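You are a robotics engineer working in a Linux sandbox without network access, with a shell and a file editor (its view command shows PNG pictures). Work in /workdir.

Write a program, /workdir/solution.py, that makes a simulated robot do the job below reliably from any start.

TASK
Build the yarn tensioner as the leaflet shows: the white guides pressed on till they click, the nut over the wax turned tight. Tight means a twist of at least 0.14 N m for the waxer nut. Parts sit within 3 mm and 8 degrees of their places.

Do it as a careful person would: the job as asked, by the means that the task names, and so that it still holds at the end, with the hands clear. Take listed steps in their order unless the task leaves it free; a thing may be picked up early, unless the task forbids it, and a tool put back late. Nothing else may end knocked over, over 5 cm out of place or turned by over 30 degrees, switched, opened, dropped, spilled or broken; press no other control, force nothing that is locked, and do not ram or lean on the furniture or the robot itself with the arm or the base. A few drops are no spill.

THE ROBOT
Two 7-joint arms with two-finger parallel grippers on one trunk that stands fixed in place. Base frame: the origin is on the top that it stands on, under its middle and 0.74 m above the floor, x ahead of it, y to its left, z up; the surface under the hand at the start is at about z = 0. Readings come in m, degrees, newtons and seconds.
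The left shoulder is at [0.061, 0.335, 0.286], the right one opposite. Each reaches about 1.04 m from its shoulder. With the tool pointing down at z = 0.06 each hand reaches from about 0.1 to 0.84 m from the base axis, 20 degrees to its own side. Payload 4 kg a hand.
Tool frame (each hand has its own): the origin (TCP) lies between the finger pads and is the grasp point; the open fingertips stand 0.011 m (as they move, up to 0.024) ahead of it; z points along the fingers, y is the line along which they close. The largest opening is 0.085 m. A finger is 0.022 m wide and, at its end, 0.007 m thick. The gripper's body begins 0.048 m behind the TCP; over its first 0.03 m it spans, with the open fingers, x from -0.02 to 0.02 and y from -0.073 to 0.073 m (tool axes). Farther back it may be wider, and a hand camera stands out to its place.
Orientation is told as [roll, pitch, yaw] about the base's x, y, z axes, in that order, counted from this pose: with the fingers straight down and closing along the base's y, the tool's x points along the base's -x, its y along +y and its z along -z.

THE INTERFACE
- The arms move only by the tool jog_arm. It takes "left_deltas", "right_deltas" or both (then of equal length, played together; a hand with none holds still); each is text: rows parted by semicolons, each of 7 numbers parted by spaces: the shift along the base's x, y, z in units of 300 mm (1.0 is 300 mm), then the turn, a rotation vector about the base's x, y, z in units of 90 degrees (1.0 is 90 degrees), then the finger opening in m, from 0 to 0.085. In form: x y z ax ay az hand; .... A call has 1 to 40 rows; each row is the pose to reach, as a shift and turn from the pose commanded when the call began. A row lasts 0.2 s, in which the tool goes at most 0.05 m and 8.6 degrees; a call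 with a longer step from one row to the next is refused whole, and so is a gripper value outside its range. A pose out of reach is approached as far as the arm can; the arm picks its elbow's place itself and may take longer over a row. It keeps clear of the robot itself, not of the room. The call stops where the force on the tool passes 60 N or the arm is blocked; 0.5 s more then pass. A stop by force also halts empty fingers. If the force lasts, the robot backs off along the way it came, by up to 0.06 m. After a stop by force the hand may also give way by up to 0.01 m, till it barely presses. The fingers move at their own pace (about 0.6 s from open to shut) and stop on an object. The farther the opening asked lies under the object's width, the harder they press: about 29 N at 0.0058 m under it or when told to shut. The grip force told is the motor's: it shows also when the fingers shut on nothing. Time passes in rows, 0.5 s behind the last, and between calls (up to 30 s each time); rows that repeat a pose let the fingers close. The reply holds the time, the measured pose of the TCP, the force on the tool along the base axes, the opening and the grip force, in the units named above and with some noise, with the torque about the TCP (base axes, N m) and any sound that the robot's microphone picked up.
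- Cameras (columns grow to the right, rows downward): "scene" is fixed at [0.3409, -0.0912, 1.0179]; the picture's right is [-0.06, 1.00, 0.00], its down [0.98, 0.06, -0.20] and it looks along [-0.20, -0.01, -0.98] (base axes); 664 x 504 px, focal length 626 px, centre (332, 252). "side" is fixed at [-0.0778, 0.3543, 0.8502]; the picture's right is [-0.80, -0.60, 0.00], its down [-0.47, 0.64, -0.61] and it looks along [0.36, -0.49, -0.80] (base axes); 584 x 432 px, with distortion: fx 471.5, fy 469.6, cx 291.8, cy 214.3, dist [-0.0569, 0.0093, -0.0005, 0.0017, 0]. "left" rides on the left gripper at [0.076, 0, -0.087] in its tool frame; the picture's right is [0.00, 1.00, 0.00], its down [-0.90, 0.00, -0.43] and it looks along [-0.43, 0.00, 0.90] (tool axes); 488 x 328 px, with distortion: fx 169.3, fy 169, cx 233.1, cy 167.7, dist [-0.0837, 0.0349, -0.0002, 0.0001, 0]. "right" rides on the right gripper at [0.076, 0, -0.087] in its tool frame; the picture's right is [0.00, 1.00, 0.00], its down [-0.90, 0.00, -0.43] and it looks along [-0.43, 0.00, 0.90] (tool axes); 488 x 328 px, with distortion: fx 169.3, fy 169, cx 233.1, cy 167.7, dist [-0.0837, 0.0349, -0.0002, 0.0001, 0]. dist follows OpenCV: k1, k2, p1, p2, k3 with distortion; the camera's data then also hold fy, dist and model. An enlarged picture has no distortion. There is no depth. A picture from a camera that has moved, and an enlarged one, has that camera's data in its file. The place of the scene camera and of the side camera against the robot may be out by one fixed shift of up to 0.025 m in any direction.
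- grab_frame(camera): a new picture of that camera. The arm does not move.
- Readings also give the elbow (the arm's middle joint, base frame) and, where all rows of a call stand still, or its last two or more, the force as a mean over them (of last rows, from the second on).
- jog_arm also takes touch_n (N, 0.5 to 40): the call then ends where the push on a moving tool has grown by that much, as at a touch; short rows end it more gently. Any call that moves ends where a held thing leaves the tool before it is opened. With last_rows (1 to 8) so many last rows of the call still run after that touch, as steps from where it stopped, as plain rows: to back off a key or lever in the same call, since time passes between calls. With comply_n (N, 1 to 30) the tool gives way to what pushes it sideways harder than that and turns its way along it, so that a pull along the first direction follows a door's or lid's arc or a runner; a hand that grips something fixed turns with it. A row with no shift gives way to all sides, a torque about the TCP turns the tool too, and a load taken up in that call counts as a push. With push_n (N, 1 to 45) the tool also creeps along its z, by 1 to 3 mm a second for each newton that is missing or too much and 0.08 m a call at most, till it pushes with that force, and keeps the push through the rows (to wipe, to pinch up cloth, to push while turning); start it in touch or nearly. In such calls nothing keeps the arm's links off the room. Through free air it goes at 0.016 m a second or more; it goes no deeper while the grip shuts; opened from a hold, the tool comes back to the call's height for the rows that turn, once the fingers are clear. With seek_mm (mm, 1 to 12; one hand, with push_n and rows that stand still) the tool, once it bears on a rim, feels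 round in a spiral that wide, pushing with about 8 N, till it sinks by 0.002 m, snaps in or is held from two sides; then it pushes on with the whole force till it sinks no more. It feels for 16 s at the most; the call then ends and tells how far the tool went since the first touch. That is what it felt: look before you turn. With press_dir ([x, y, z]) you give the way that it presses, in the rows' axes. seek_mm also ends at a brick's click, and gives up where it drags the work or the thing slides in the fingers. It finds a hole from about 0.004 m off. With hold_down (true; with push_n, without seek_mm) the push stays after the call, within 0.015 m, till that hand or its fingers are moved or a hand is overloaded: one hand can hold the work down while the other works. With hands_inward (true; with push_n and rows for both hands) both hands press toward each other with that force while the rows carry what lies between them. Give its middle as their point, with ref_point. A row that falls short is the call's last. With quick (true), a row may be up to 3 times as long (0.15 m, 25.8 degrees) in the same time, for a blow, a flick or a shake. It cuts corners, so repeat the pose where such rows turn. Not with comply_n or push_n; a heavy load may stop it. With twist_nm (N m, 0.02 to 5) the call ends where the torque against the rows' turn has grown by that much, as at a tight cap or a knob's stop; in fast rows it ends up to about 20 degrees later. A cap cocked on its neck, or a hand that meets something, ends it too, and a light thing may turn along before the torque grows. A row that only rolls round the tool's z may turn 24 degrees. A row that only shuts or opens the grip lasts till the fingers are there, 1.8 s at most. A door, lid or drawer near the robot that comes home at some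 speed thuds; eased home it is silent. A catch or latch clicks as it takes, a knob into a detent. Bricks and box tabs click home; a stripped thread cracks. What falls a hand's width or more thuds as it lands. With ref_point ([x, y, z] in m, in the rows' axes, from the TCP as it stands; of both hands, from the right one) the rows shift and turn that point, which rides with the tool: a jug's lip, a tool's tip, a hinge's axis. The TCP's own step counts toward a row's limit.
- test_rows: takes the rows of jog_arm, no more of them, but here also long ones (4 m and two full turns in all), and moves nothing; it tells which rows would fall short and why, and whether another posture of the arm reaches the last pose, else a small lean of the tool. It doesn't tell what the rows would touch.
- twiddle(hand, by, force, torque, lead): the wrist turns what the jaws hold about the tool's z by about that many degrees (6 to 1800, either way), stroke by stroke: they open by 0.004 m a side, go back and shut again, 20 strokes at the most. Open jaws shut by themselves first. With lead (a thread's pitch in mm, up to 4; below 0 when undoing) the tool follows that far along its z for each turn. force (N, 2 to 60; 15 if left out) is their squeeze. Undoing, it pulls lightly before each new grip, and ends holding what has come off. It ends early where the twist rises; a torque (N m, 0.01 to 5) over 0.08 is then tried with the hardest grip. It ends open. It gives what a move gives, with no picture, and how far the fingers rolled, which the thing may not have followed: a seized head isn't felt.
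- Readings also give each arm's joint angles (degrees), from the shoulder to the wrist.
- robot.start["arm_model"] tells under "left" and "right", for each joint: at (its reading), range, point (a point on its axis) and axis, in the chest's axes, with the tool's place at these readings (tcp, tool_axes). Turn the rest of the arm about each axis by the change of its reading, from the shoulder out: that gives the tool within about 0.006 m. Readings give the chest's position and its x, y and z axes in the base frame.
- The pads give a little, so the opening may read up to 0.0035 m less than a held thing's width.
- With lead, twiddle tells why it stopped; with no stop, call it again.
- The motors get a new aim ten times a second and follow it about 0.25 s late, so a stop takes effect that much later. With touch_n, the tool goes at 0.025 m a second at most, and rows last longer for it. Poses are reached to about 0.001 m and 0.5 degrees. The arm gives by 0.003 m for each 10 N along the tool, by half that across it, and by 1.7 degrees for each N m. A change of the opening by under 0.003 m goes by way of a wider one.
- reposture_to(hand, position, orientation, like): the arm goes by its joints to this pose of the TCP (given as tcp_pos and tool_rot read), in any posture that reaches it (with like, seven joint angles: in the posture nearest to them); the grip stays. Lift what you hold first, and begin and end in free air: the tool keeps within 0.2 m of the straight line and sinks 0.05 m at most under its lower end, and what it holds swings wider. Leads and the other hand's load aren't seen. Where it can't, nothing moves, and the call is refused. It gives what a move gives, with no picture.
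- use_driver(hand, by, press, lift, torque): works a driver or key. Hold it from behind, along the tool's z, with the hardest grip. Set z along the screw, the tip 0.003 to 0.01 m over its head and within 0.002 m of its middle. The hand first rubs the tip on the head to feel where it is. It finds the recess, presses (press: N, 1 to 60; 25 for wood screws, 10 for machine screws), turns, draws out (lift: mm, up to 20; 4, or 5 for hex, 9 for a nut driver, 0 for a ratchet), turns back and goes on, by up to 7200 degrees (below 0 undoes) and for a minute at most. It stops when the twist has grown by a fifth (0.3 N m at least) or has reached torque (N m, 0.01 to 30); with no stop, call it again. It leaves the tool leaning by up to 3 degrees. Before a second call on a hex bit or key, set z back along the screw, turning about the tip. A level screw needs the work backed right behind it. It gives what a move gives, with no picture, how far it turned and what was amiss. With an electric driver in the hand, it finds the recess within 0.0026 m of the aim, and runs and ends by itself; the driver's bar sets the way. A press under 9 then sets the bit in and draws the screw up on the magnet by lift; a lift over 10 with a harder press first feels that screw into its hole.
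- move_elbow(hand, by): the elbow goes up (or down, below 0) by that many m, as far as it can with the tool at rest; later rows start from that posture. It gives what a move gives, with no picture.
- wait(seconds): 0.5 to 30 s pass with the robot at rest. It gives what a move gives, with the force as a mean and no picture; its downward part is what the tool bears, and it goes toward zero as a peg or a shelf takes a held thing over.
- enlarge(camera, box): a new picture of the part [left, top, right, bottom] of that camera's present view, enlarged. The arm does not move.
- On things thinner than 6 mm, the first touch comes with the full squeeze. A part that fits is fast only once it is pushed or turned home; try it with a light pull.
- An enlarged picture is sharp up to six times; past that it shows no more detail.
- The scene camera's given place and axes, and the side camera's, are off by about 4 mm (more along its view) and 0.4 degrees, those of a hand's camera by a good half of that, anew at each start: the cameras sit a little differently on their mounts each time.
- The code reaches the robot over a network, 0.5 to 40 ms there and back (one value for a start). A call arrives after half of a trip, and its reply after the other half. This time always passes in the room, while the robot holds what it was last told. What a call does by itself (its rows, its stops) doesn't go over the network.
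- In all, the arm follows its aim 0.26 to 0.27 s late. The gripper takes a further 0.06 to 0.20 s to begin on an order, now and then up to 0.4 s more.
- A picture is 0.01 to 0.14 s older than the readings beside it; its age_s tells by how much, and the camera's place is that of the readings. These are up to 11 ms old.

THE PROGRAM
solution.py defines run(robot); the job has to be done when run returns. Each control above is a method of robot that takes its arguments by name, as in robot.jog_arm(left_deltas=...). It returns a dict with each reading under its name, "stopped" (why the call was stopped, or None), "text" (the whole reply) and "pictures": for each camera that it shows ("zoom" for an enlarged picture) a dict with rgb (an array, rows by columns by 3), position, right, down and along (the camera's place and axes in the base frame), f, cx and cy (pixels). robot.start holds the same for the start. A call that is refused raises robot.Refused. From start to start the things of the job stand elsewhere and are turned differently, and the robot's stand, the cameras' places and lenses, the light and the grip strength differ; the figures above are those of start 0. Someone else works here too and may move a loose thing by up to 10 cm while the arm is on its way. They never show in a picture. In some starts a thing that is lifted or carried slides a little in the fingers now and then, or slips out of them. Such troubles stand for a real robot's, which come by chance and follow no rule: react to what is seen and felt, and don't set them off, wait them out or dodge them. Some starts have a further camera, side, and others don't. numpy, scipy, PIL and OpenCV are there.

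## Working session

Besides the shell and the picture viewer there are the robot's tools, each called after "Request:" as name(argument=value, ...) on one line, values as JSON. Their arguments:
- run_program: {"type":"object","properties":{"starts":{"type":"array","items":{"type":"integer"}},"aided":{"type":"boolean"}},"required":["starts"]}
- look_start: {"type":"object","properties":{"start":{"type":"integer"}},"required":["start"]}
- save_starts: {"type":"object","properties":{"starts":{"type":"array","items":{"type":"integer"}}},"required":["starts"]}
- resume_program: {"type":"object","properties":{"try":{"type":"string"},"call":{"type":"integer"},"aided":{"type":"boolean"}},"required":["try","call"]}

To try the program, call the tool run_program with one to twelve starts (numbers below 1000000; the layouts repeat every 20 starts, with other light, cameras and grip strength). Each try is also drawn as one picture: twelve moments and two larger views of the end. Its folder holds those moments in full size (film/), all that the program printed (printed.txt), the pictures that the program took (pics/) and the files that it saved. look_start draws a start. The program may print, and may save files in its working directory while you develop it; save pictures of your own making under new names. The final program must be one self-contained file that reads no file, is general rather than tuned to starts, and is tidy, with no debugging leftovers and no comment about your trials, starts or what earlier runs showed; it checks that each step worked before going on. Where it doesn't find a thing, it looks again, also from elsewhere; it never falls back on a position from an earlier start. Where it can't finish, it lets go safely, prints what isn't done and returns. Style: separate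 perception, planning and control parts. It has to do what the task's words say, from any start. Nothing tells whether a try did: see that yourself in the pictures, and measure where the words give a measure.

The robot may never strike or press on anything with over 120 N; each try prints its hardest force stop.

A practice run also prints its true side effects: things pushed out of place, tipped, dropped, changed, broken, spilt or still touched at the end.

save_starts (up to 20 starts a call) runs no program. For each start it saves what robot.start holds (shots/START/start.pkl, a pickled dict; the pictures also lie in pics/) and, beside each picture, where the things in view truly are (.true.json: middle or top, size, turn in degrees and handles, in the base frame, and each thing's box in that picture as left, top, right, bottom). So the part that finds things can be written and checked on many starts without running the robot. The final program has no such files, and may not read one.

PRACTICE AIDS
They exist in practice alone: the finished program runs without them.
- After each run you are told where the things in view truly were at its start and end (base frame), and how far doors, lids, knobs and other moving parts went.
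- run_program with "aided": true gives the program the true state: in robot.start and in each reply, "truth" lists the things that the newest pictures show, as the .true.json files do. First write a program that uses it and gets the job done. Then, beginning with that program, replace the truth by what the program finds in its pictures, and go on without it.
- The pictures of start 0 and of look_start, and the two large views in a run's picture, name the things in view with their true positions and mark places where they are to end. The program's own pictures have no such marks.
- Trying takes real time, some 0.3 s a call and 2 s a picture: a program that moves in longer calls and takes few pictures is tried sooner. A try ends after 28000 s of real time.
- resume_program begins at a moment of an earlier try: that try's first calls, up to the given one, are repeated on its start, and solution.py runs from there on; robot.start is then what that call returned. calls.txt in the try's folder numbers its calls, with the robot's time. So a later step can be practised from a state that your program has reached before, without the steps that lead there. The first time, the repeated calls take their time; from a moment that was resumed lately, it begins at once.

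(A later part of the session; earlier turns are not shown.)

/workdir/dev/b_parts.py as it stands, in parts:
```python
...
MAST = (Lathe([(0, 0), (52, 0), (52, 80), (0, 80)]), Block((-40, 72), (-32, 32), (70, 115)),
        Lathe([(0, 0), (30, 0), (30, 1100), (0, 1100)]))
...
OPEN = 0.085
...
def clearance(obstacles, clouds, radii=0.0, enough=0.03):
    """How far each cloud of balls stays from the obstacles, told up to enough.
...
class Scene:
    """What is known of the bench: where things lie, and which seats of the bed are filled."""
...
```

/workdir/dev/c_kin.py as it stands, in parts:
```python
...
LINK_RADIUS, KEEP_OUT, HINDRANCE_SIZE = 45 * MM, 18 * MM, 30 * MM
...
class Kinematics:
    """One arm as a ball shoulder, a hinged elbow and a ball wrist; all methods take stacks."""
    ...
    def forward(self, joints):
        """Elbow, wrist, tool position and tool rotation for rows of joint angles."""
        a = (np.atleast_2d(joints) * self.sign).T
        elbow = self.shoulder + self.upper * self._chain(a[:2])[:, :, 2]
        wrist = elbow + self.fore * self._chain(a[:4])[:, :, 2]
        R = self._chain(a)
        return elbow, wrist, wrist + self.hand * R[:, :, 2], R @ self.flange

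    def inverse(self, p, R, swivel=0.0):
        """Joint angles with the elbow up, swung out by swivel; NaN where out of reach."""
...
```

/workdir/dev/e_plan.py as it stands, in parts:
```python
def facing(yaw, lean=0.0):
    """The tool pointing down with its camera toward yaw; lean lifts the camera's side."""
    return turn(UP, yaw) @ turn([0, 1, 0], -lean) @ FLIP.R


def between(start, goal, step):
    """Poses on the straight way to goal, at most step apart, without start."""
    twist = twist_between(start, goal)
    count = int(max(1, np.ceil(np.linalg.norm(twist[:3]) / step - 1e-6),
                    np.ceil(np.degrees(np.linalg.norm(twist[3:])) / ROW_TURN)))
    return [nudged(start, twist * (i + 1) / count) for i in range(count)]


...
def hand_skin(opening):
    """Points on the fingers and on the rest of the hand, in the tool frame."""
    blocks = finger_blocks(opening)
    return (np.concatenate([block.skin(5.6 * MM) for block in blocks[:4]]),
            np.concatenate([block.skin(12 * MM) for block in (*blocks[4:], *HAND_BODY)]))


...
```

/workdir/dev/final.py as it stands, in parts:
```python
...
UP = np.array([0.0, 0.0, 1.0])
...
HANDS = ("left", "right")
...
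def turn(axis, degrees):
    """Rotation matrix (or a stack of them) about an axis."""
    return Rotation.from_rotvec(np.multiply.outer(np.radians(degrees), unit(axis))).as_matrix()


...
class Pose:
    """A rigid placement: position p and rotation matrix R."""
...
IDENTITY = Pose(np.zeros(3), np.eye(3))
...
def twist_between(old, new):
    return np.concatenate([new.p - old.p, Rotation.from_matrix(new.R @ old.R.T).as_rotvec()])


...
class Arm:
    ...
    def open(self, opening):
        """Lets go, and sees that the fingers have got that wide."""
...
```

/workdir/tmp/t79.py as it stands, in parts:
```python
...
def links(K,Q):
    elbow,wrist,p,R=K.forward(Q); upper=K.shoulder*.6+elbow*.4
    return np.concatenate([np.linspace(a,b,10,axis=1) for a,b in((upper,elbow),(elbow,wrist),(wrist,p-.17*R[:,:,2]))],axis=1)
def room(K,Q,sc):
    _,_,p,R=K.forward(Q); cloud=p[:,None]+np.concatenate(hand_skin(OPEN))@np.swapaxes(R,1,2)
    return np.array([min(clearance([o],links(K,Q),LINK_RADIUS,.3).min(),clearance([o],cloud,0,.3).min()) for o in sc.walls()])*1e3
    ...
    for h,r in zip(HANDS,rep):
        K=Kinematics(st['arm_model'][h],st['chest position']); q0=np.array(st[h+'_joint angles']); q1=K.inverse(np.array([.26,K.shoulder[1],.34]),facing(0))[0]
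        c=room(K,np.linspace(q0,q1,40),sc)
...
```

```bash
cd /workdir; cat dev/e_plan.py
```

```text
def facing(yaw, lean=0.0):
    """The tool pointing down with its camera toward yaw; lean lifts the camera's side."""
    return turn(UP, yaw) @ turn([0, 1, 0], -lean) @ FLIP.R


def between(start, goal, step):
    """Poses on the straight way to goal, at most step apart, without start."""
    twist = twist_between(start, goal)
    count = int(max(1, np.ceil(np.linalg.norm(twist[:3]) / step - 1e-6),
                    np.ceil(np.degrees(np.linalg.norm(twist[3:])) / ROW_TURN)))
    return [nudged(start, twist * (i + 1) / count) for i in range(count)]


@lru_cache(maxsize=None)
def holds(kind, pitch):
    """The ways for the pads to hold a part across its width, pitched so far off its axis.

    They are (cost, tool pose in the part's frame) pairs, best first; the pads close along y and
    stop short of the part's far end. If nothing else does, their corners serve."""
    low, high = np.array(kind.band) * MM
    band, tip = np.outer(np.linspace(low, high, 61), UP), fingertip(kind.width)
    R, way, down = facing(0, pitch), np.sign(pitch) or 1.0, -1 if abs(pitch) <= 90 else 1
    corners = np.array([[-11 * MM, 0, tip], [11 * MM, 0, tip]]) @ R.T
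    span, (ahead, _, deep) = np.ptp(corners[:, 0]), np.max(corners * [way, 0, down], axis=0)
    usual = [span / 2] + [span - 4 * MM, kind.body.radius - 1.7 * MM, 6 * MM] * bool(pitch)
    for reaches in (usual, [span, span - 2.7 * MM]):
        found = []
        for reach, short in product(reaches, (1.5, 2.2, 3, 4.5, 6, 7, 8.5, 11, 15, 20)):
            tool = Pose(np.array([way * (reach - ahead), 0,
                                  down * (kind.body.top - short * MM - deep)]), R)
            x, _, z = tool.local(band).T
            covered = (np.abs(x) < 10.5 * MM) & (z < tip) & (z > tip - 37 * MM)
            length = covered.mean() * (high - low)
            if length > 5.4 * MM:
                found.append((16 * MM / min(length, 20 * MM) + 60 * abs(x[covered].mean())
                              - 5 * short * MM, tool))
        if found:
            break
    return sorted(found, key=lambda hold: hold[0])


def end_holds(kind, side):
    """The ways for the pads to pinch a part from end to end, told as by holds()."""
    R, tip = frame_about([1, 0, 0], [0, side, 0]), fingertip(2 * kind.body.top)
    depths = kind.body.radius - 2.5 * MM, kind.body.radius / 2, 1 * MM
    found = [(1 + 0.3 * i + 100 * abs(aside), Pose(R @ [aside, 0, depth - tip], R))
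             for i, depth in enumerate(depths) for aside in np.array([0, 4, -4, 8, -8]) * MM]
    return sorted(found, key=lambda hold: hold[0])


@dataclass
class Grip:
    """A family of grasps on a part: each of the holds at each of the spins about its axis."""
    cost: float
    holds: list
    spins: list


def grips_on(part, endwise=False):
    """The families of grasps on a part, cheapest first; those from end to end only if asked."""
    kind, grips, flips = part.kind, [], [IDENTITY]
    if kind.reversible and part.pose.axis[2] < 0.5:
        flips.append(FLIP)
    for flip in flips:
        pose = part.pose @ flip
        level = np.cross(UP, pose.axis) if abs(pose.axis[2]) < 0.995 else pose.R[:, 1]
        first = np.degrees(np.arctan2(-level @ pose.R[:, 0], level @ pose.R[:, 1]))
        spins = [flip @ spun(first + spin) for spin in np.arange(0, 360, YAW_STEP)]
        grips += [Grip(abs(pitch) / 20 + 0.3 * (pitch < 0), holds(kind, pitch), spins)
                  for pitch in PITCHES if holds(kind, pitch)]
        if endwise and abs(pose.axis[2]) < 0.85:
            grips += [Grip(8.0, end_holds(kind, side), spins) for side in (1, -1)]
    return sorted(grips, key=lambda grip: grip.cost)


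@lru_cache(maxsize=None)
def hand_skin(opening):
    """Points on the fingers and on the rest of the hand, in the tool frame."""
    blocks = finger_blocks(opening)
    return (np.concatenate([block.skin(5.6 * MM) for block in blocks[:4]]),
            np.concatenate([block.skin(12 * MM) for block in (*blocks[4:], *HAND_BODY)]))


def above(height):
    """The function that raises a tool pose."""
    return lambda tool: tool.shifted(UP * height)


def before(distance):
    """The function that draws a grasp back the way that the hand comes to it."""
    return lambda tool: tool.shifted(unit(UP - tool.axis) * distance)


def too_flat(tools):
    """Infinite for each tool pose that leans too far to work with, else zero."""
    return np.where(angle_between([tool.axis for tool in tools], -UP) > STEEPEST_TILT, np.inf, 0.0)


def about(axis, degrees, sink=0.0):
    """The motion that turns clockwise about the upright line through a point, and sinks."""
    return Pose(axis - UP * sink, turn(UP, -degrees)) @ IDENTITY.shifted(-axis)


@dataclass
class Transfer:
    """One hand's way to take a part and put it elsewhere.

    grasp is the tool's pose in the part's frame. load is the part in the tool frame, where one
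    that is alike at both ends may be counted the other way round. goal is where the tool lets go.
    """
    hand: str
    part: Part
    grasp: Pose
    opening: float
    load: Part
    goal: Pose
    cost: float


class Planner:
    """Finds poses and routes for one arm that keep clear of the scene and of the parked arm.

    hindrances are tool poses that the arm was sent to in vain."""

    def __init__(self, hand, kinematics, hindrances, scene):
        self.hand, self.kinematics, self.hindrances = hand, kinematics, hindrances
        self.scene, self.neighbour, self.side = scene, [], np.sign(kinematics.shoulder[1])
        poses = [Pose(kinematics.shoulder * [1, 1, 0] + 0.2 * heading(way) + 0.44 * UP, facing(way))
                 for way in self.side * np.arange(75, -16, -15)]
        self.park = poses[np.argmax(self.room_for(poses, OPEN, scene.room()))]

    def parked_body(self):
        """The arm at its parking place, as obstacles for the other one."""
        elbow, wrist, _, _ = (row[0] for row in self.kinematics.forward(self.joints([self.park])))
        solids = [(block, self.park) for block in (*finger_blocks(OPEN), *HAND_BODY)]
        for a, b in ((self.kinematics.shoulder, elbow), (elbow, wrist), (wrist, self.park.p)):
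            end = np.linalg.norm(b - a) / MM + (45 if b is not self.park.p else -130)
            solids.append((Lathe([(0, -45), (50, -45), (50, end), (0, end)]),
                           Pose(a, frame_about(b - a))))
        return [(solid, pose, 15 * MM) for solid, pose in solids]

    def joints(self, tools):
        return self.kinematics.inverse([tool.p for tool in tools], [tool.R for tool in tools])

    def strain(self, tools):
        """How awkward each tool pose is for the arm; infinite where it is out of reach."""
        margins = self.kinematics.margin(self.joints(tools))
        crossing = np.maximum([-self.side * tool.p[1] - 0.05 for tool in tools], 0)
        strain = np.maximum(1 - margins / EASY_MARGINS, 0).sum(axis=1) + 4 * crossing
        return np.where(np.all(margins > LEAST_MARGINS, axis=1), strain, np.inf)

    def room_for(self, tools, opening, obstacles, load=None):
        """The clearance of the arm, its hand and its load at each tool pose."""
        elbow, wrist, p, R = self.kinematics.forward(self.joints(tools))
        obstacles, (fingers, body) = obstacles + self.neighbour, hand_skin(round(opening, 3))
        feet = [(ARM_FOOT, at, KEEP_OUT) for at in self.scene.feet]
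        upper = self.kinematics.shoulder * 0.6 + elbow * 0.4
        links = np.concatenate([np.linspace(a, b, 10, axis=1) for a, b in (
            (upper, elbow), (elbow, wrist), (wrist, p - 0.17 * R[:, :, 2]))], axis=1)
        least = clearance(obstacles, links, LINK_RADIUS)
        clouds = [(fingers, 0.0, obstacles), (body, 3 * MM, obstacles + feet),
                  (PALM, LINK_RADIUS, feet)] + ([(load.skin[::2], 0.0, obstacles)] if load else [])
        for cloud, radius, solids in clouds:
            least = clearance(solids, p[:, None] + cloud @ np.swapaxes(R, 1, 2), radius, least)
        for pose in self.hindrances:
            apart = np.linalg.norm(p - pose.p, axis=1) + 1.5 * MM * turn_size(R, pose.R)
            least = np.minimum(least, apart - HINDRANCE_SIZE)
        return least

    def _ranked(self, tools, costs, ways, obstacles, limit=np.inf, slack=0.0):
        """Yields the index and cost of each tool pose whose ways are all free, cheapest first.

        Each way is a function that gives a pose for a tool pose, and the opening there; slack is
        how much of the obstacles' gaps may be used up."""
        costs = costs + self.strain(tools)
        order = [i for i in np.argsort(costs) if costs[i] < limit]
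        for batch in np.split(np.array(order, int), [2, 8, 24]):
            for way, opening in ways:
                if len(batch):
                    batch = batch[np.isfinite(self.strain([way(tools[i]) for i in batch]))]
                if len(batch):
                    batch = batch[self.room_for([way(tools[i]) for i in batch], opening,
                                                obstacles) > -slack]
            yield from zip(batch, costs[batch])

    def take(self, part, grasps, limit, slack):
        """The best of these grasps (tool poses in the part's frame), as (index, cost, opening)."""
        pose = self.scene.resting(part.kind, part.pose)
        pose = pose if abs(pose.p[2] - part.pose.p[2]) < 4.5 * MM else part.pose
        tools, width = [pose @ grasp for grasp in grasps], Part(part.kind, grasps[0].inverse()).span
        axes = np.array([tool.R[2, 1:] for tool in tools])
        costs = 2.5 * (1 + axes[:, 1]) + 1.5 * np.abs(axes[:, 0]) + too_flat(tools)
        for failed in self.scene.failed_grasps:
            if np.linalg.norm(failed.p - pose.p) < 0.035:
                costs += 2.0 * (np.abs([tool.R[:, 1] @ failed.R[:, 1] for tool in tools]) > 0.9)
        tips = np.array(list(product((-11 * MM, 11 * MM), (-width / 2, width / 2),
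                                     [fingertip(width)])))
        tips = np.array([tool.apply(tips) for tool in tools])
        costs[clearance(self.scene.ground(), tips) < -slack] = np.inf
        for play, extra in ((16 * MM, 0.0), (7 * MM - slack, 0.5)):
            ways = [(above(0), width), (above(LIFT), width)] + [
                (before(back), width + play) for back in (0, 0.012, 0.028, HOVER)]
            for index, cost in self._ranked(tools, costs + extra, ways,
                                            self.scene.obstacles(but=part), limit, slack):
                return index, cost, width + play
        return None

    def can_take(self, part, grip, slack):
        return any(self.take(part, [spin @ hold for spin in grip.spins], np.inf, slack)
                   for _, hold in grip.holds)

    def put(self, load, tools, rise, slack):
        """The best of these tool poses for letting the load go, with its cost, or None.

        The hand comes straight down from rise above, and leaves the same way."""
        ways = [(above(0), load.span)] + [(above(height), load.span + LET_GO_PLAY)
                                          for height in (0, 0.015, 0.04, rise)]
        ranked = self._ranked(tools, too_flat(tools), ways, self.scene.obstacles(), slack=slack)
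        return next(((tools[index], cost) for index, cost in ranked), None)

    def turning(self, seat, tool, slack):
        """Tool poses clockwise round the seated nut from this one, and how awkward each is."""
        axis = (self.scene.bed @ seat.pose).p
        tools = [about(axis, yaw) @ tool for yaw in range(0, 360, YAW_STEP)]
        strain = self.strain(tools) + too_flat(tools)
        strain += self.strain([tool.shifted(UP * (seat.travel + HOVER)) for tool in tools])
        free = np.flatnonzero(np.isfinite(strain))
        if len(free):
            gaps = self.room_for([tools[i] for i in free], NUT.width + LET_GO_PLAY,
                                 self.scene.obstacles())
            strain[free[gaps < 1 * MM - slack]] = np.inf
        return tools, strain

    def free_turn(self, seat, tool):
        """How many degrees of a stroke the hand has room for, from this pose at the seated nut."""
        strain = self.turning(seat, tool, 3 * MM)[1][1:LONGEST_STROKE + 1]
        return YAW_STEP * int(np.cumprod(np.isfinite(strain)).sum())

    def fitting(self, seat, load, slack=0.0):
        """The tool pose that sets the load in its seat, and its cost; None if there is none.

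        For the nut it is the pose from which the best stroke begins. Loose-fitting parts may be
        let go a little above their seats."""
        home, grasp = self.scene.bed @ seat.pose, load.pose.inverse()
        if seat.kind is NUT:
            tools, strain = self.turning(seat, home @ grasp, slack)
            cost, first = min((np.roll(strain, -i)[:steps + 1].mean() + 12 / steps, i)
                              for i in range(len(tools)) for steps in range(3, LONGEST_STROKE + 1))
            return (tools[first], cost) if np.isfinite(cost) else None
        yaws = np.arange(0, 360, 90 if seat.kind is WAX else YAW_STEP)
        for drop in (0.0,) if seat.kind is GUIDE else sorted({0.6 * MM, 2.5 * MM, 3 * slack} - {0}):
            tools = [(home @ spun(yaw) @ grasp).shifted(UP * drop) for yaw in yaws]
            best = self.put(load, tools, seat.travel + SIGHTING, slack * (seat.kind is GUIDE))
            if best:
                return best[0], best[1] + 150 * drop
        return None

    def setting_down(self, load, rest, slack=0.0):
        """The tool pose that holds the load just over rest, along its axis, and its cost."""
        across = UP if load.endwise else np.cross([0, 1, 0], load.pose.axis)
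        grasp = Pose(load.pose.p, frame_about(load.pose.axis, across)).inverse()
        return self.put(load, [above(SLACK)(rest @ spun(spin) @ grasp)
                               for spin in np.arange(0, 360, 2 * YAW_STEP)], HOVER, slack)

    def transfer(self, part, grips, placing, limit=np.inf, slack=0.0):
        """The cheapest way to take a part and let it go as placing(planner, load) finds, or None.

        A family of grasps is first tried drawn back from the part, where it needs less room."""
        best = None
        for grip in grips:
            least, clear = grip.holds[0]
            clear = clear.shifted(-clear.axis * 0.02)
            spare = limit - grip.cost - least
            if spare <= 0 or not self.take(part, [s @ clear for s in grip.spins], spare, slack):
                continue
            if part.kind is not WAX and not placing(self, Part(part.kind, clear.inverse())):
                continue
            for cost, hold in grip.holds:
                found = self._transfer_by(part, grip.spins, hold, placing, grip.cost + cost, limit,
                                          slack)
                if found:
                    best, limit = found, found.cost
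                    break
        return best

    def _transfer_by(self, part, spins, hold, placing, cost, limit, slack):
        """The transfer by one hold, or None; the wax roll's spin counts at both of its ends."""
        spins, kind = list(spins), part.kind
        for _ in range(6 if kind is WAX else 1):
            taken = self.take(part, [spin @ hold for spin in spins], limit - cost, slack)
            if not taken:
                break
            spin = spins.pop(taken[0])
            load = Part(kind, hold.inverse() @ Pose(np.zeros(3), frame_about(
                UP, spin.R[0] if kind is WAX else [1, 0, 0])))
            placed = placing(self, load)
            if placed and cost + taken[1] + placed[1] < limit and all(
                    self._leads_to(stop, taken[2])
                    for stop in (before(HOVER)(part.pose @ spin @ hold), above(HOVER)(placed[0]))):
                return Transfer(self.hand, part, spin @ hold, taken[2], load, placed[0],
                                cost + taken[1] + placed[1])
        return None

    def viewpoint(self, camera, point, distance, start, wish):
        """The tool pose that best aims the camera (given in the tool frame) at a point.

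        wish tells how much it costs to look from each direction. Returns (pose, cost) or None."""
        tools = [Pose(point - R @ (camera.p + distance * camera.axis), R)
                 for yaw, lean in product(range(0, 360, 20), (-30, -15, 0, 15, 30, 50, 70))
                 for R in [facing(yaw, lean)]]
        costs = wish(-np.array([tool.R @ camera.axis for tool in tools]))
        costs += np.nan_to_num(np.abs(self.joints(tools) - self.joints([start])).max(axis=1)) / 300
        costs += [20 * max(0.12 - tool.p[0], 0) for tool in tools]
        ways, best = [(above(-0.012), OPEN), (above(0), OPEN)], None
        for spare, extra in ((ROUTE_GAPS[0], 0.0), (0.0, 1.0)):
            ranked = self._ranked(tools, costs + extra, ways, self.scene.obstacles(),
                                  best[1] if best else np.inf, -spare)
            best = next(((tools[index], cost) for index, cost in islice(ranked, 12)
                         if self._leads_to(tools[index], OPEN)), best)
        return best

    def _leads_to(self, tool, opening):
        """Whether a plain route joins a pose to the parking place, and so to all such poses."""
        return self._plain_route(self.park, tool, opening, None, ROUTE_GAPS[-1]) is not None

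    def route(self, start, goal, opening, load=None):
        """Tool poses, a row apart, on a free way between two poses; None if there is none."""
        def plain(a, b):
            paths = (self._plain_route(a, b, opening, load, gap) for gap in ROUTE_GAPS)
            return next((path for path in paths if path is not None), None)

        if (direct := plain(start, goal)) is not None:
            return direct
        if (out := plain(start, self.park)) and (back := plain(self.park, goal)):
            return out + back
        return self._roundabout_route(start, goal, opening, load, ROUTE_GAPS[-1])

    def stage(self, path, astray):
        """The start of a path, for which an elbow that is so far astray keeps off the walls.

        The robot lets the elbow drift, and does so fast where the wrist is nearly straight."""
        joints = self.joints(path)
        drift = np.cumsum(np.where(np.abs(joints[:, 5]) < STRAIGHT_WRIST, 35 * MM, 6 * MM))
        elbows = self.kinematics.forward(joints)[0]
        room = clearance(self.scene.walls(), elbows[:, None], LINK_RADIUS, enough=0.2)
        return path[:max(np.cumprod(astray + drift < room).sum(), 1)]

    def _plain_route(self, start, goal, opening, load, gap):
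        """A way up, across and down again, if need be by the free space before the robot."""
        detours = [[Pose(np.array([0.33, self.side * y, 0.3]), facing(0))] for y in (0.3, 0.1)]
        for detour, height in product([[]] + detours, (0.0, 0.1, 0.14, 0.2, 0.27, 0.34)):
            first, last = (pose.shifted(UP * max(height - pose.p[2], 0)) for pose in (start, goal))
            path = self._through([start, first, *detour, last, goal], opening, load, gap)
            if path is not None:
                return path
        return None

    def _roundabout_route(self, start, goal, opening, load, gap):
        """The shortest way found by free poses that are strewn round both ends and between."""
        random, middle = np.random.default_rng(0), Pose(np.array([0.3, 0, 0.25]), facing(0))
        stops = [nudged(pose, random.normal([0, 0, size / 2, 0, 0, 0],
                                            size * np.array([1, 1.5, 1, 2, 2, 8])))
                 for pose, size in [*product((start, goal), (0.025, 0.05, 0.1)), (middle, 0.15)]
                 for _ in range(60)]
        stops = [stop for stop, strain in zip(stops, self.strain(stops)) if np.isfinite(strain)]
        gaps = self.room_for(stops, opening, self.scene.obstacles(), load)
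        stops = [start, goal] + [stop for stop, room in zip(stops, gaps) if room > gap]
        joints = self.joints(stops) * [3, 3, 2, 2, 1, 1, 0.5]
        lengths = np.nan_to_num(1 + np.linalg.norm(joints[:, None] - joints, axis=2) ** 1.2)
        legs = {}
        for _ in range(150):
            onward, order = dijkstra(lengths, indices=1, return_predecessors=True)[1], [0]
            while order[-1] > 1 or order == [0]:
                order.append(onward[order[-1]])
            if order[-1] < 0:
                break
            for a, b in zip(order, order[1:]):
                if (a, b) not in legs:
                    legs[a, b] = self._through([stops[a], stops[b]], opening, load, gap)
                if legs[a, b] is None:
                    lengths[a, b] = lengths[b, a] = 0
                    break
            else:
                return [pose for leg in zip(order, order[1:]) for pose in legs[leg]]
        return None

    def _through(self, stops, opening, load, gap):
        """Tool poses, a row apart, from stop to stop; None if they are not free."""
        joints = self.joints(stops)
        margins = self.kinematics.margin(joints)
        if np.isnan(joints).any() or np.any(margins < margins[[0, -1]].min(axis=0, initial=1)):
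            return None
        path = [pose for a, b in zip(joints, joints[1:])
                for pose in self._leg(a, b, CARRY_STEP if load else TRAVEL_STEP)]
        return path if self._is_free(stops[:1] + path, opening, load, gap) else None

    def _leg(self, start, goal, step):
        """Tool poses along the straight way between two sets of joint angles, then a pause."""
        _, _, p, R = self.kinematics.forward(np.linspace(start, goal, 60))
        rows = np.maximum(np.linalg.norm(np.diff(p, axis=0), axis=1) / step,
                          turn_size(R[1:], R[:-1]) / ROW_TURN)
        rows = np.concatenate([[0], np.cumsum(rows)])
        marks = np.linspace(0, rows[-1], int(np.ceil(rows[-1] - 1e-3)) + 1)[1:]
        shares = np.interp(marks, rows, np.linspace(0, 1, 60))
        if not len(shares):
            return []
        _, _, p, R = self.kinematics.forward(start + np.outer([*shares, 1.0], goal - start))
        return [Pose(*pair) for pair in zip(p, R)]

    def _is_free(self, path, opening, load, gap):
        """Whether a path keeps a gap; near its ends, as much room as they have is enough."""
        poses = path[:1] + [pose for a, b in zip(path, path[1:])
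                            for pose in (nudged(a, twist_between(a, b) / 2), b)]
        if np.isnan(self.joints(poses)).any():
            return False
        steps = [np.linalg.norm(twist_between(a, b) * LEVER) for a, b in zip(poses, poses[1:])]
        gone, obstacles = np.concatenate([[0], np.cumsum(steps)]), self.scene.obstacles()
        ends = self.room_for([path[0], path[-1]], opening, obstacles, load)
        wanted = np.minimum(ends[0] + 0.12 * gone, ends[1] + 0.12 * (gone[-1] - gone))
        wanted = np.minimum(wanted, gap) - 1.5 * MM
        return all((self.room_for(poses[i::4], opening, obstacles, load) > wanted[i::4]).all()
                   for i in range(min(4, len(poses))))


def planners_for(arms, scene):
    planners = {hand: Planner(hand, arm.kinematics, arm.hindrances, scene)
                for hand, arm in arms.items()}
    for hand, other in (HANDS, HANDS[::-1]):
        planners[hand].neighbour = planners[other].parked_body()
    return planners


def free_spots(scene, near):
    """Level places with room for a part, within reach of both arms, nearest to a point first."""
    spots = np.array([[x, y, 0.0] for x, y in product(np.arange(0.2, 0.5, 0.025),
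                                                      np.arange(-0.3, 0.31, 0.025))])
    things = [item for item in scene.obstacles() if item[0] not in (BENCH, BOARD)]
    room = clearance(things, spots[:, None] + UP * 0.012, enough=0.08)
    for board in scene.boards:
        edge = np.abs(board.local(spots)[:, :2]) - BOARD.half[:2]
        room[np.abs(edge.max(axis=1)) < 0.035] = 0
    costs = np.linalg.norm((spots - near)[:, :2], axis=1) + 5 * (0.08 - room) + np.abs(spots[:, 1])
    chosen = []
    for i in np.argsort(costs):
        if room[i] > 0.04 and all(np.linalg.norm(spots[i] - spot) > 0.07 for spot in chosen):
            chosen.append(spots[i])
    return chosen[:5]


def resting_places(scene, kind, near):
    """Poses in which a part can be left on a free spot: upright, on its side, upside down."""
    spots = free_spots(scene, near)
    stances = ([IDENTITY.shifted(spot) for spot in spots],
               [Pose(spot, frame_about(heading(way), UP))
                for spot, way in product(spots[:3], (90, -90, 135, -135, 45, -45, 180))],
               [FLIP.shifted(spot) for spot in spots if not kind.reversible])
    return [[scene.resting(kind, pose) for pose in poses] for poses in stances]


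def cheapest_transfer(planners, part, grips, placing, active, slack=0.0):
    """The cheapest transfer of either arm; the active one keeps the job if it is nearly as good."""
    other = HANDS[1 - HANDS.index(active)]
    own = planners[active].transfer(part, grips[active], placing, slack=slack)
    limit = own.cost - 0.3 if own else np.inf
    return planners[other].transfer(part, grips[other], placing, limit, slack) or own


def plan_fitting(planners, part, seat, active):
    """A transfer that takes the part straight to its seat, or None."""
    return cheapest_transfer(planners, part, dict.fromkeys(HANDS, grips_on(part)),
                             lambda planner, load: planner.fitting(seat, load), active)


def plan_moving(planners, part, choices, active, slack=0.0):
    """A transfer that sets the part down by the first of the choices that can be had, or None.

    A choice is a list of resting poses and a test that the one to be used must pass."""
    grips = {hand: [grip for grip in grips_on(part, endwise=True) if planner.can_take(
        part, grip, slack)] for hand, planner in planners.items()}
    for rests, test in choices:
        def placing(planner, load):
            options = ((planner.setting_down(load, rest), rest) for rest in rests)
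            return next((found for found, rest in options if found and test(rest)), None)

        if found := cheapest_transfer(planners, part, grips, placing, active, slack):
            return found
    return None


def plan_relay(planners, part, seat, active):
    """A transfer that sets the part down where it can be taken to its seat from, or None.

    A part that is upside down is first put on its side. Failing that, the transfer is one to any
    free spot, and at last one in which the fingers scrape by."""
    scene = planners[active].scene
    upright, on_side, upside_down = resting_places(
        scene, part.kind, (part.pose.p + (scene.bed @ seat.pose).p) / 2)

    @lru_cache(maxsize=None)
    def fits(rest):
        return plan_fitting(planners, Part(part.kind, rest), seat, active)

    @lru_cache(maxsize=None)
    def stands_up(rest):
        others = [other for other in upright if np.linalg.norm(other.p - rest.p) > 0.05]
        return plan_moving(planners, Part(part.kind, rest), [(others, fits)], active)

    choices = [(upright, fits), (on_side, stands_up), (on_side, fits),
               (upright, bool), (upside_down, bool), (on_side, bool)]
    return (plan_moving(planners, part, choices, active)
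            or plan_moving(planners, part, choices, active, SLACK))
```

```bash
cd /workdir; grep -n "def room" -B3 -A45 dev/b_parts.py; cat tmp/t73.py | head -30; python tmp/t79.py
```

```text
252-        return [(LEAFLET, self.leaflet @ LEAFLET_LEAN, ROOM_GAP),
253-                *((wall, IDENTITY.shifted(self.leaflet.p), ROOM_GAP) for wall in WALLS)]
254-
255:    def room(self):
256-        """The obstacles that are large and never move."""
257-        return ([(solid, IDENTITY, ROOM_GAP) for solid in MAST]
258-                + [(ARM_FOOT, at, ROOM_GAP) for at in self.feet] + self.walls())
259-
260-    def ground(self):
261-        return [(solid, pose, 1.3 * MM) for solid, pose in [(BENCH, IDENTITY)] + self.slabs()]
262-
263-    def bed_shape(self, but=None):
264-        """The bed with what has been built on it."""
265-        return Shape(*BED.solids, *(seat.solid for seat in self.built if seat is not but),
266-                     spacing=BED.spacing / MM)
267-
268-    def screens(self, but=None):
269-        """What may hide a part from a camera, as (shape, pose) pairs."""
270-        return [(self.bed_shape(but), self.bed)]
271-
272-    def obstacles(self, but=None):
273-        posts = self.bed_shape().solids[2:] if self.bed else ()
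274-        return (self.room() + self.ground() + [(solid, self.bed, 1.0 * MM) for solid in posts]
275-                + [(part.kind.body, part.pose, 2.5 * MM) for part in self.loose if part is not but])
import os; os.environ['PARTS']='a_geometry b_shapes b_parts d_view d_find c_kin e_plan'
exec(open('/workdir/dev/lab.py').read())
M=[m for m in pickle.load(open('tmp/moves.pkl','rb')) if not m['stopped']]
def jac(K,q):
    _,_,p,R=K.forward(q+np.vstack([np.zeros(7),np.eye(7)*.01]))
    return Pose(p[0],R[0]),np.hstack([p[1:]-p[0],Rotation.from_matrix(R[1:]@R[0].T).as_rotvec()]).T/np.radians(.01)
def sim(m,W=np.ones(7),sub=2,lam=0):
    K=m['K']; q=np.array(m['q0'],float); P0=jac(K,q)[0]; prev=P0
    for row in m['rows']:
        G=nudged(P0,row)
        for s in range(sub):
            g=nudged(prev,twist_between(prev,G)*(s+1)/sub)
            P,J=jac(K,q); J=J*W
            q=q+np.degrees(W*(J.T@np.linalg.solve(J@J.T+(lam**2+1e-6)*np.eye(6),twist_between(P,g))))
        prev=G
    return q
for m in M: m['K']=Kinematics(m['model'],m['chest'])
if __name__=='__main__':
  E=[]
  for m in M[::4]:
    K=m['K']; q=sim(m); e1,_,p,R=K.forward(m['q1']); e0,_,p0,R0=K.forward(m['q0'])
    E.append([np.linalg.norm(K.forward(q)[0]-e1),np.linalg.norm(K.forward(K.inverse(p,R))[0]-e1),np.linalg.norm(K.forward(K.inverse(p0,R0))[0]-e0),len(m['rows'])])
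  E=np.array(E); print(np.nanpercentile(E,[50,75,90,97,99,100],axis=0).T)
  for m in M:
    if m['run']=='016_start158' and m['i']==317: print(sim(m),m['q1'])
013_start44 left [0.54 0.08 0.34] [ 18.1  34.4 -21.5  54.2  12.   93.2 144.6] start [147. 172. 300.  35.] way [147. 172. 300.  16.] False
013_start48 left [0.54 0.01 0.31] [ 26.4  40.3 -17.1  49.9  11.   91.1 140.5] start [ 44.  88. 300.  73.] way [ 44.  88. 300.   9.] False
013_start53 left [0.54 0.04 0.33] [ 23.1  36.9 -17.   52.1  10.1  92.2 143.5] start [136. 163. 300.  51.] way [136. 163. 300.  19.] False
013_start54 left [0.54 0.   0.32] [ 27.4  40.9 -17.   46.7  11.1  93.6 140.3] start [ 73. 105. 300.  61.] way [ 73. 105. 300.   4.] False
015_start120 left [0.54 0.09 0.33] [ 13.9  34.4 -27.6  58.   15.2  90.7 143. ] start [ 41.  55. 300.  48.] way [ 41.  55. 300.   8.] False
016_start154 left [0.54 0.03 0.3 ] [ 23.5  38.1 -18.   54.3  11.   89.  142. ] start [ 68. 105. 300.  72.] way [ 68. 105. 300.  16.] False
017_start148 left [0.54 0.02 0.35] [ 29.5  38.6  -7.2  43.4   4.4  98.3 145.4] start [ 76.  89. 300.  26.] way [ 76.  89. 300. -14.] True
    [ 22.9  26.2  -5.4  60.4   3.3  94.3 110.9] [0.22 0.23 0.25 0.24 0.25 0.25 0.24] [ 97.61 107.44 300.     2.59] (array([[0.23, 0.26, 0.66]]), array([[0.51, 0.11, 0.68]])) [ 0.47 -0.13  0.  ]
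017_start159 right [ 0.47 -0.55  0.25] [  -6.9   25.    32.3   88.2  -13.8   70.9 -138.7] start [299. 240.  10. 124.] way [276. 240.  10. 109.] False
017_start160 left [0.54 0.04 0.33] [ 22.   37.9 -21.6  49.7  13.1  94.2 141.6] start [ 45.  50. 300.  44.] way [ 45.  50. 300.  -2.] True
    [ 15.8  19.4 -12.3  72.2   8.1  89.7  93.3] [0.28 0.35 0.43 0.35 0.38 0.38 0.34] [ 88.88  88.86 300.     7.25] (array([[0.19, 0.29, 0.68]]), array([[0.47, 0.15, 0.68]])) [ 0.43 -0.05  0.  ]
017_start177 left [0.5  0.37 0.35] [  28.5   23.    53.    77.7  -18.2   88.1 -157.1] start [152. 158. 300.  21.] way [152. 158. 300.  21.] False
48
[[   0.37   -0.04    0.25  -56.5   -50.4   -94.4    43.4   -28.3    68.   -160.1 ]
 [   0.39    0.02    0.26  -28.89   15.08  -64.59   53.08  -10.16   70.28 -148.57]
 [   0.45    0.16    0.3     5.85   23.55  -28.3    87.85   11.8    81.7   141.55]
 [   0.54    0.34    0.35   36.72   38.25   45.09   95.32   29.39   91.85  149.66]
 [   0.58    0.41    0.35  135.4    44.3    81.5    98.9    49.6    98.3   153.9 ]]
[[   0.37   -0.6     0.24  -47.4   -39.8   -87.3    77.7   -27.     68.   -147.8 ]
 [   0.38   -0.52    0.25  -30.67   14.44  -68.08   80.82  -18.1    70.84 -141.21]
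 [   0.45   -0.23    0.3    -1.9    24.3   -35.25   86.85   12.5    80.45  138.85]
 [   0.5    -0.09    0.34   43.55   33.13   64.66   94.65   31.67   87.65  143.44]
 [   0.52   -0.01    0.35  120.5    40.1    76.    103.9    40.2    89.9   146.1 ]]
```

```bash
cd /workdir; cat > tmp/t80.py <<'EOF'
exec(open('tmp/t79.py').read().split("if __name__")[0])
def jac(K,q):
    _,_,p,R=K.forward(q+np.vstack([np.zeros(7),np.eye(7)*.01]))
    return Pose(p[0],R[0]),np.hstack([p[1:]-p[0],Rotation.from_matrix(R[1:]@R[0].T).as_rotvec()]).T/np.radians(.01)
def track(K,q,poses,lam=.03):
    Q=[]
    for G in poses:
        for s in (.5,1):
            P,J=jac(K,q); q=q+s*np.degrees(J.T@np.linalg.solve(J@J.T+lam**2*np.eye(6),twist_between(P,G)))
        Q.append(q)
    return np.array(Q)
for X,dz in ((None,0),(.38,0),(.33,0),(.3,0),(.26,0),(.3,-.02)):
  rows=[]
  for name,st,lp,ly,rep in S:
    sc=Scene([]); sc.leaflet=Pose(lp,turn(UP,ly))
    for h,r in zip(HANDS,rep):
        K=Kinematics(st['arm_model'][h],st['chest position']); q0=np.array(st[h+'_joint angles']); q1=K.inverse(np.array([.26,K.shoulder[1],.34]),facing(0))[0]
        P0=jac(K,q0)[0]
        if X:
            G=Pose(np.array([min(X,P0.p[0]),P0.p[1],P0.p[2]+dz]),P0.R)
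            Q=track(K,q0,between(P0,G,.025))
        else: Q=q0[None]
        c0=room(K,q0,sc); c1=room(K,Q,sc); W=np.linspace(Q[-1],q1,40); c2=room(K,W,sc)
        _,_,p,R=K.forward(W); cloud=p[:,None]+np.concatenate(hand_skin(OPEN))@np.swapaxes(R,1,2)
        lim=np.array(st['arm_model'][h]['range'],float)
        mast=min(clearance([(s,IDENTITY,0) for s in MAST],links(K,np.vstack([Q,W])),LINK_RADIUS,.3).min(),1)
        rows.append((name,h,c0,c1,c2,cloud[...,2].min(),np.minimum(Q-lim[:,0],lim[:,1]-Q).min(axis=0),mast))
  print(X,dz,'start',np.min([r[2] for r in rows],0).round(),'jog',np.min([r[3] for r in rows],0).round(),'loss',np.max([np.where(r[3]<60,r[2]-r[3],0) for r in rows],0).round(),'repo',np.sort([r[4] for r in rows],0)[:3].round().T.tolist(),'low',round(min(r[5] for r in rows),3),'jm',np.min([r[6] for r in rows],0).round(),'mast',np.sort([r[7] for r in rows])[:3].round(3))
EOF
python tmp/t80.py; grep -n "WALLS\|^MAST\|^LEAFLET\|ROOM_GAP =" -A2 dev/b_parts.py | head -40
```

```text
None 0 start [41. 50. 10. 21.] jog [41. 50. 10. 21.] loss [0. 0. 0. 0.] repo [[41.0, 44.0, 45.0], [50.0, 55.0, 88.0], [10.0, 34.0, 41.0], [-14.0, -2.0, 4.0]] low 0.228 jm [ 40.  76.  81.  41. 125.  19.  15.] mast [0.19 0.2  0.2 ]
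0.38 0 start [41. 50. 10. 21.] jog [54. 74. 10. 22.] loss [0. 0. 2. 9.] repo [[126.0, 141.0, 143.0], [190.0, 194.0, 204.0], [10.0, 34.0, 40.0], [32.0, 36.0, 37.0]] low 0.227 jm [ 42.  77.  73.  34. 127.  22.   6.] mast [0.18 0.18 0.19]
0.33 0 start [41. 50. 10. 21.] jog [54. 74. 10. 23.] loss [0. 0. 9. 9.] repo [[152.0, 169.0, 176.0], [219.0, 224.0, 235.0], [10.0, 33.0, 34.0], [54.0, 56.0, 65.0]] low 0.22 jm [ 42.  77.  60.  27. 127.  22. -11.] mast [0.16 0.18 0.18]
0.3 0 start [41. 50. 10. 21.] jog [55. 75. 10. 23.] loss [ 0.  0. 24.  9.] repo [[165.0, 184.0, 191.0], [235.0, 241.0, 247.0], [10.0, 28.0, 34.0], [66.0, 72.0, 77.0]] low 0.217 jm [ 42.  77.  49.  23. 127.  22. -24.] mast [0.12 0.14 0.15]
0.26 0 start [41. 50. 10. 21.] jog [54. 74. 10. 23.] loss [ 0.  0. 49.  9.] repo [[182.0, 203.0, 208.0], [247.0, 250.0, 253.0], [10.0, 19.0, 34.0], [80.0, 90.0, 92.0]] low 0.209 jm [ 42.  77.  38.  18. 127.  22. -31.] mast [0.09 0.1  0.11]
0.3 -0.02 start [41. 50. 10. 21.] jog [53. 75. 10. 25.] loss [ 0.  0. 23.  5.] repo [[158.0, 179.0, 185.0], [234.0, 240.0, 250.0], [10.0, 24.0, 34.0], [73.0, 79.0, 85.0]] low 0.205 jm [ 42.  77.  51.  20. 127.  22. -22.] mast [0.13 0.15 0.15]
143:LEAFLET_HEM = Block((-210, 210), (0, 10), (0, 0))
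144:LEAFLET_LEAN = Pose(np.zeros(3), turn([1, 0, 0], -28))
145:LEAFLET = Block((-215, 215), (0, 250), (0, 305))
146:WALLS = (Block((216, 999), (-999, 999), (0, 999)), Block((-999, 999), (-999, -630), (0, 999)),
147-         Block((-34, 999), (-999, 999), (740, 999)))
148-BENCH = Block((-999, 1999), (-1999, 1999), (-99, 0))
149:MAST = (Lathe([(0, 0), (52, 0), (52, 80), (0, 80)]), Block((-40, 72), (-32, 32), (70, 115)),
150-        Lathe([(0, 0), (30, 0), (30, 1100), (0, 1100)]))
151-ARM_FOOT = Lathe([(0, 0), (52, 0), (52, 335), (0, 335)])
152:ROOM_GAP = 10 * MM
153-
154-HAND_BODY = (Block((-36, 36), (-38, 38), (-135, -80)), Block((30, 105), (-16, 16), (-125, -80)),
--
253:                *((wall, IDENTITY.shifted(self.leaflet.p), ROOM_GAP) for wall in WALLS)]
254-
255-    def room(self):
```

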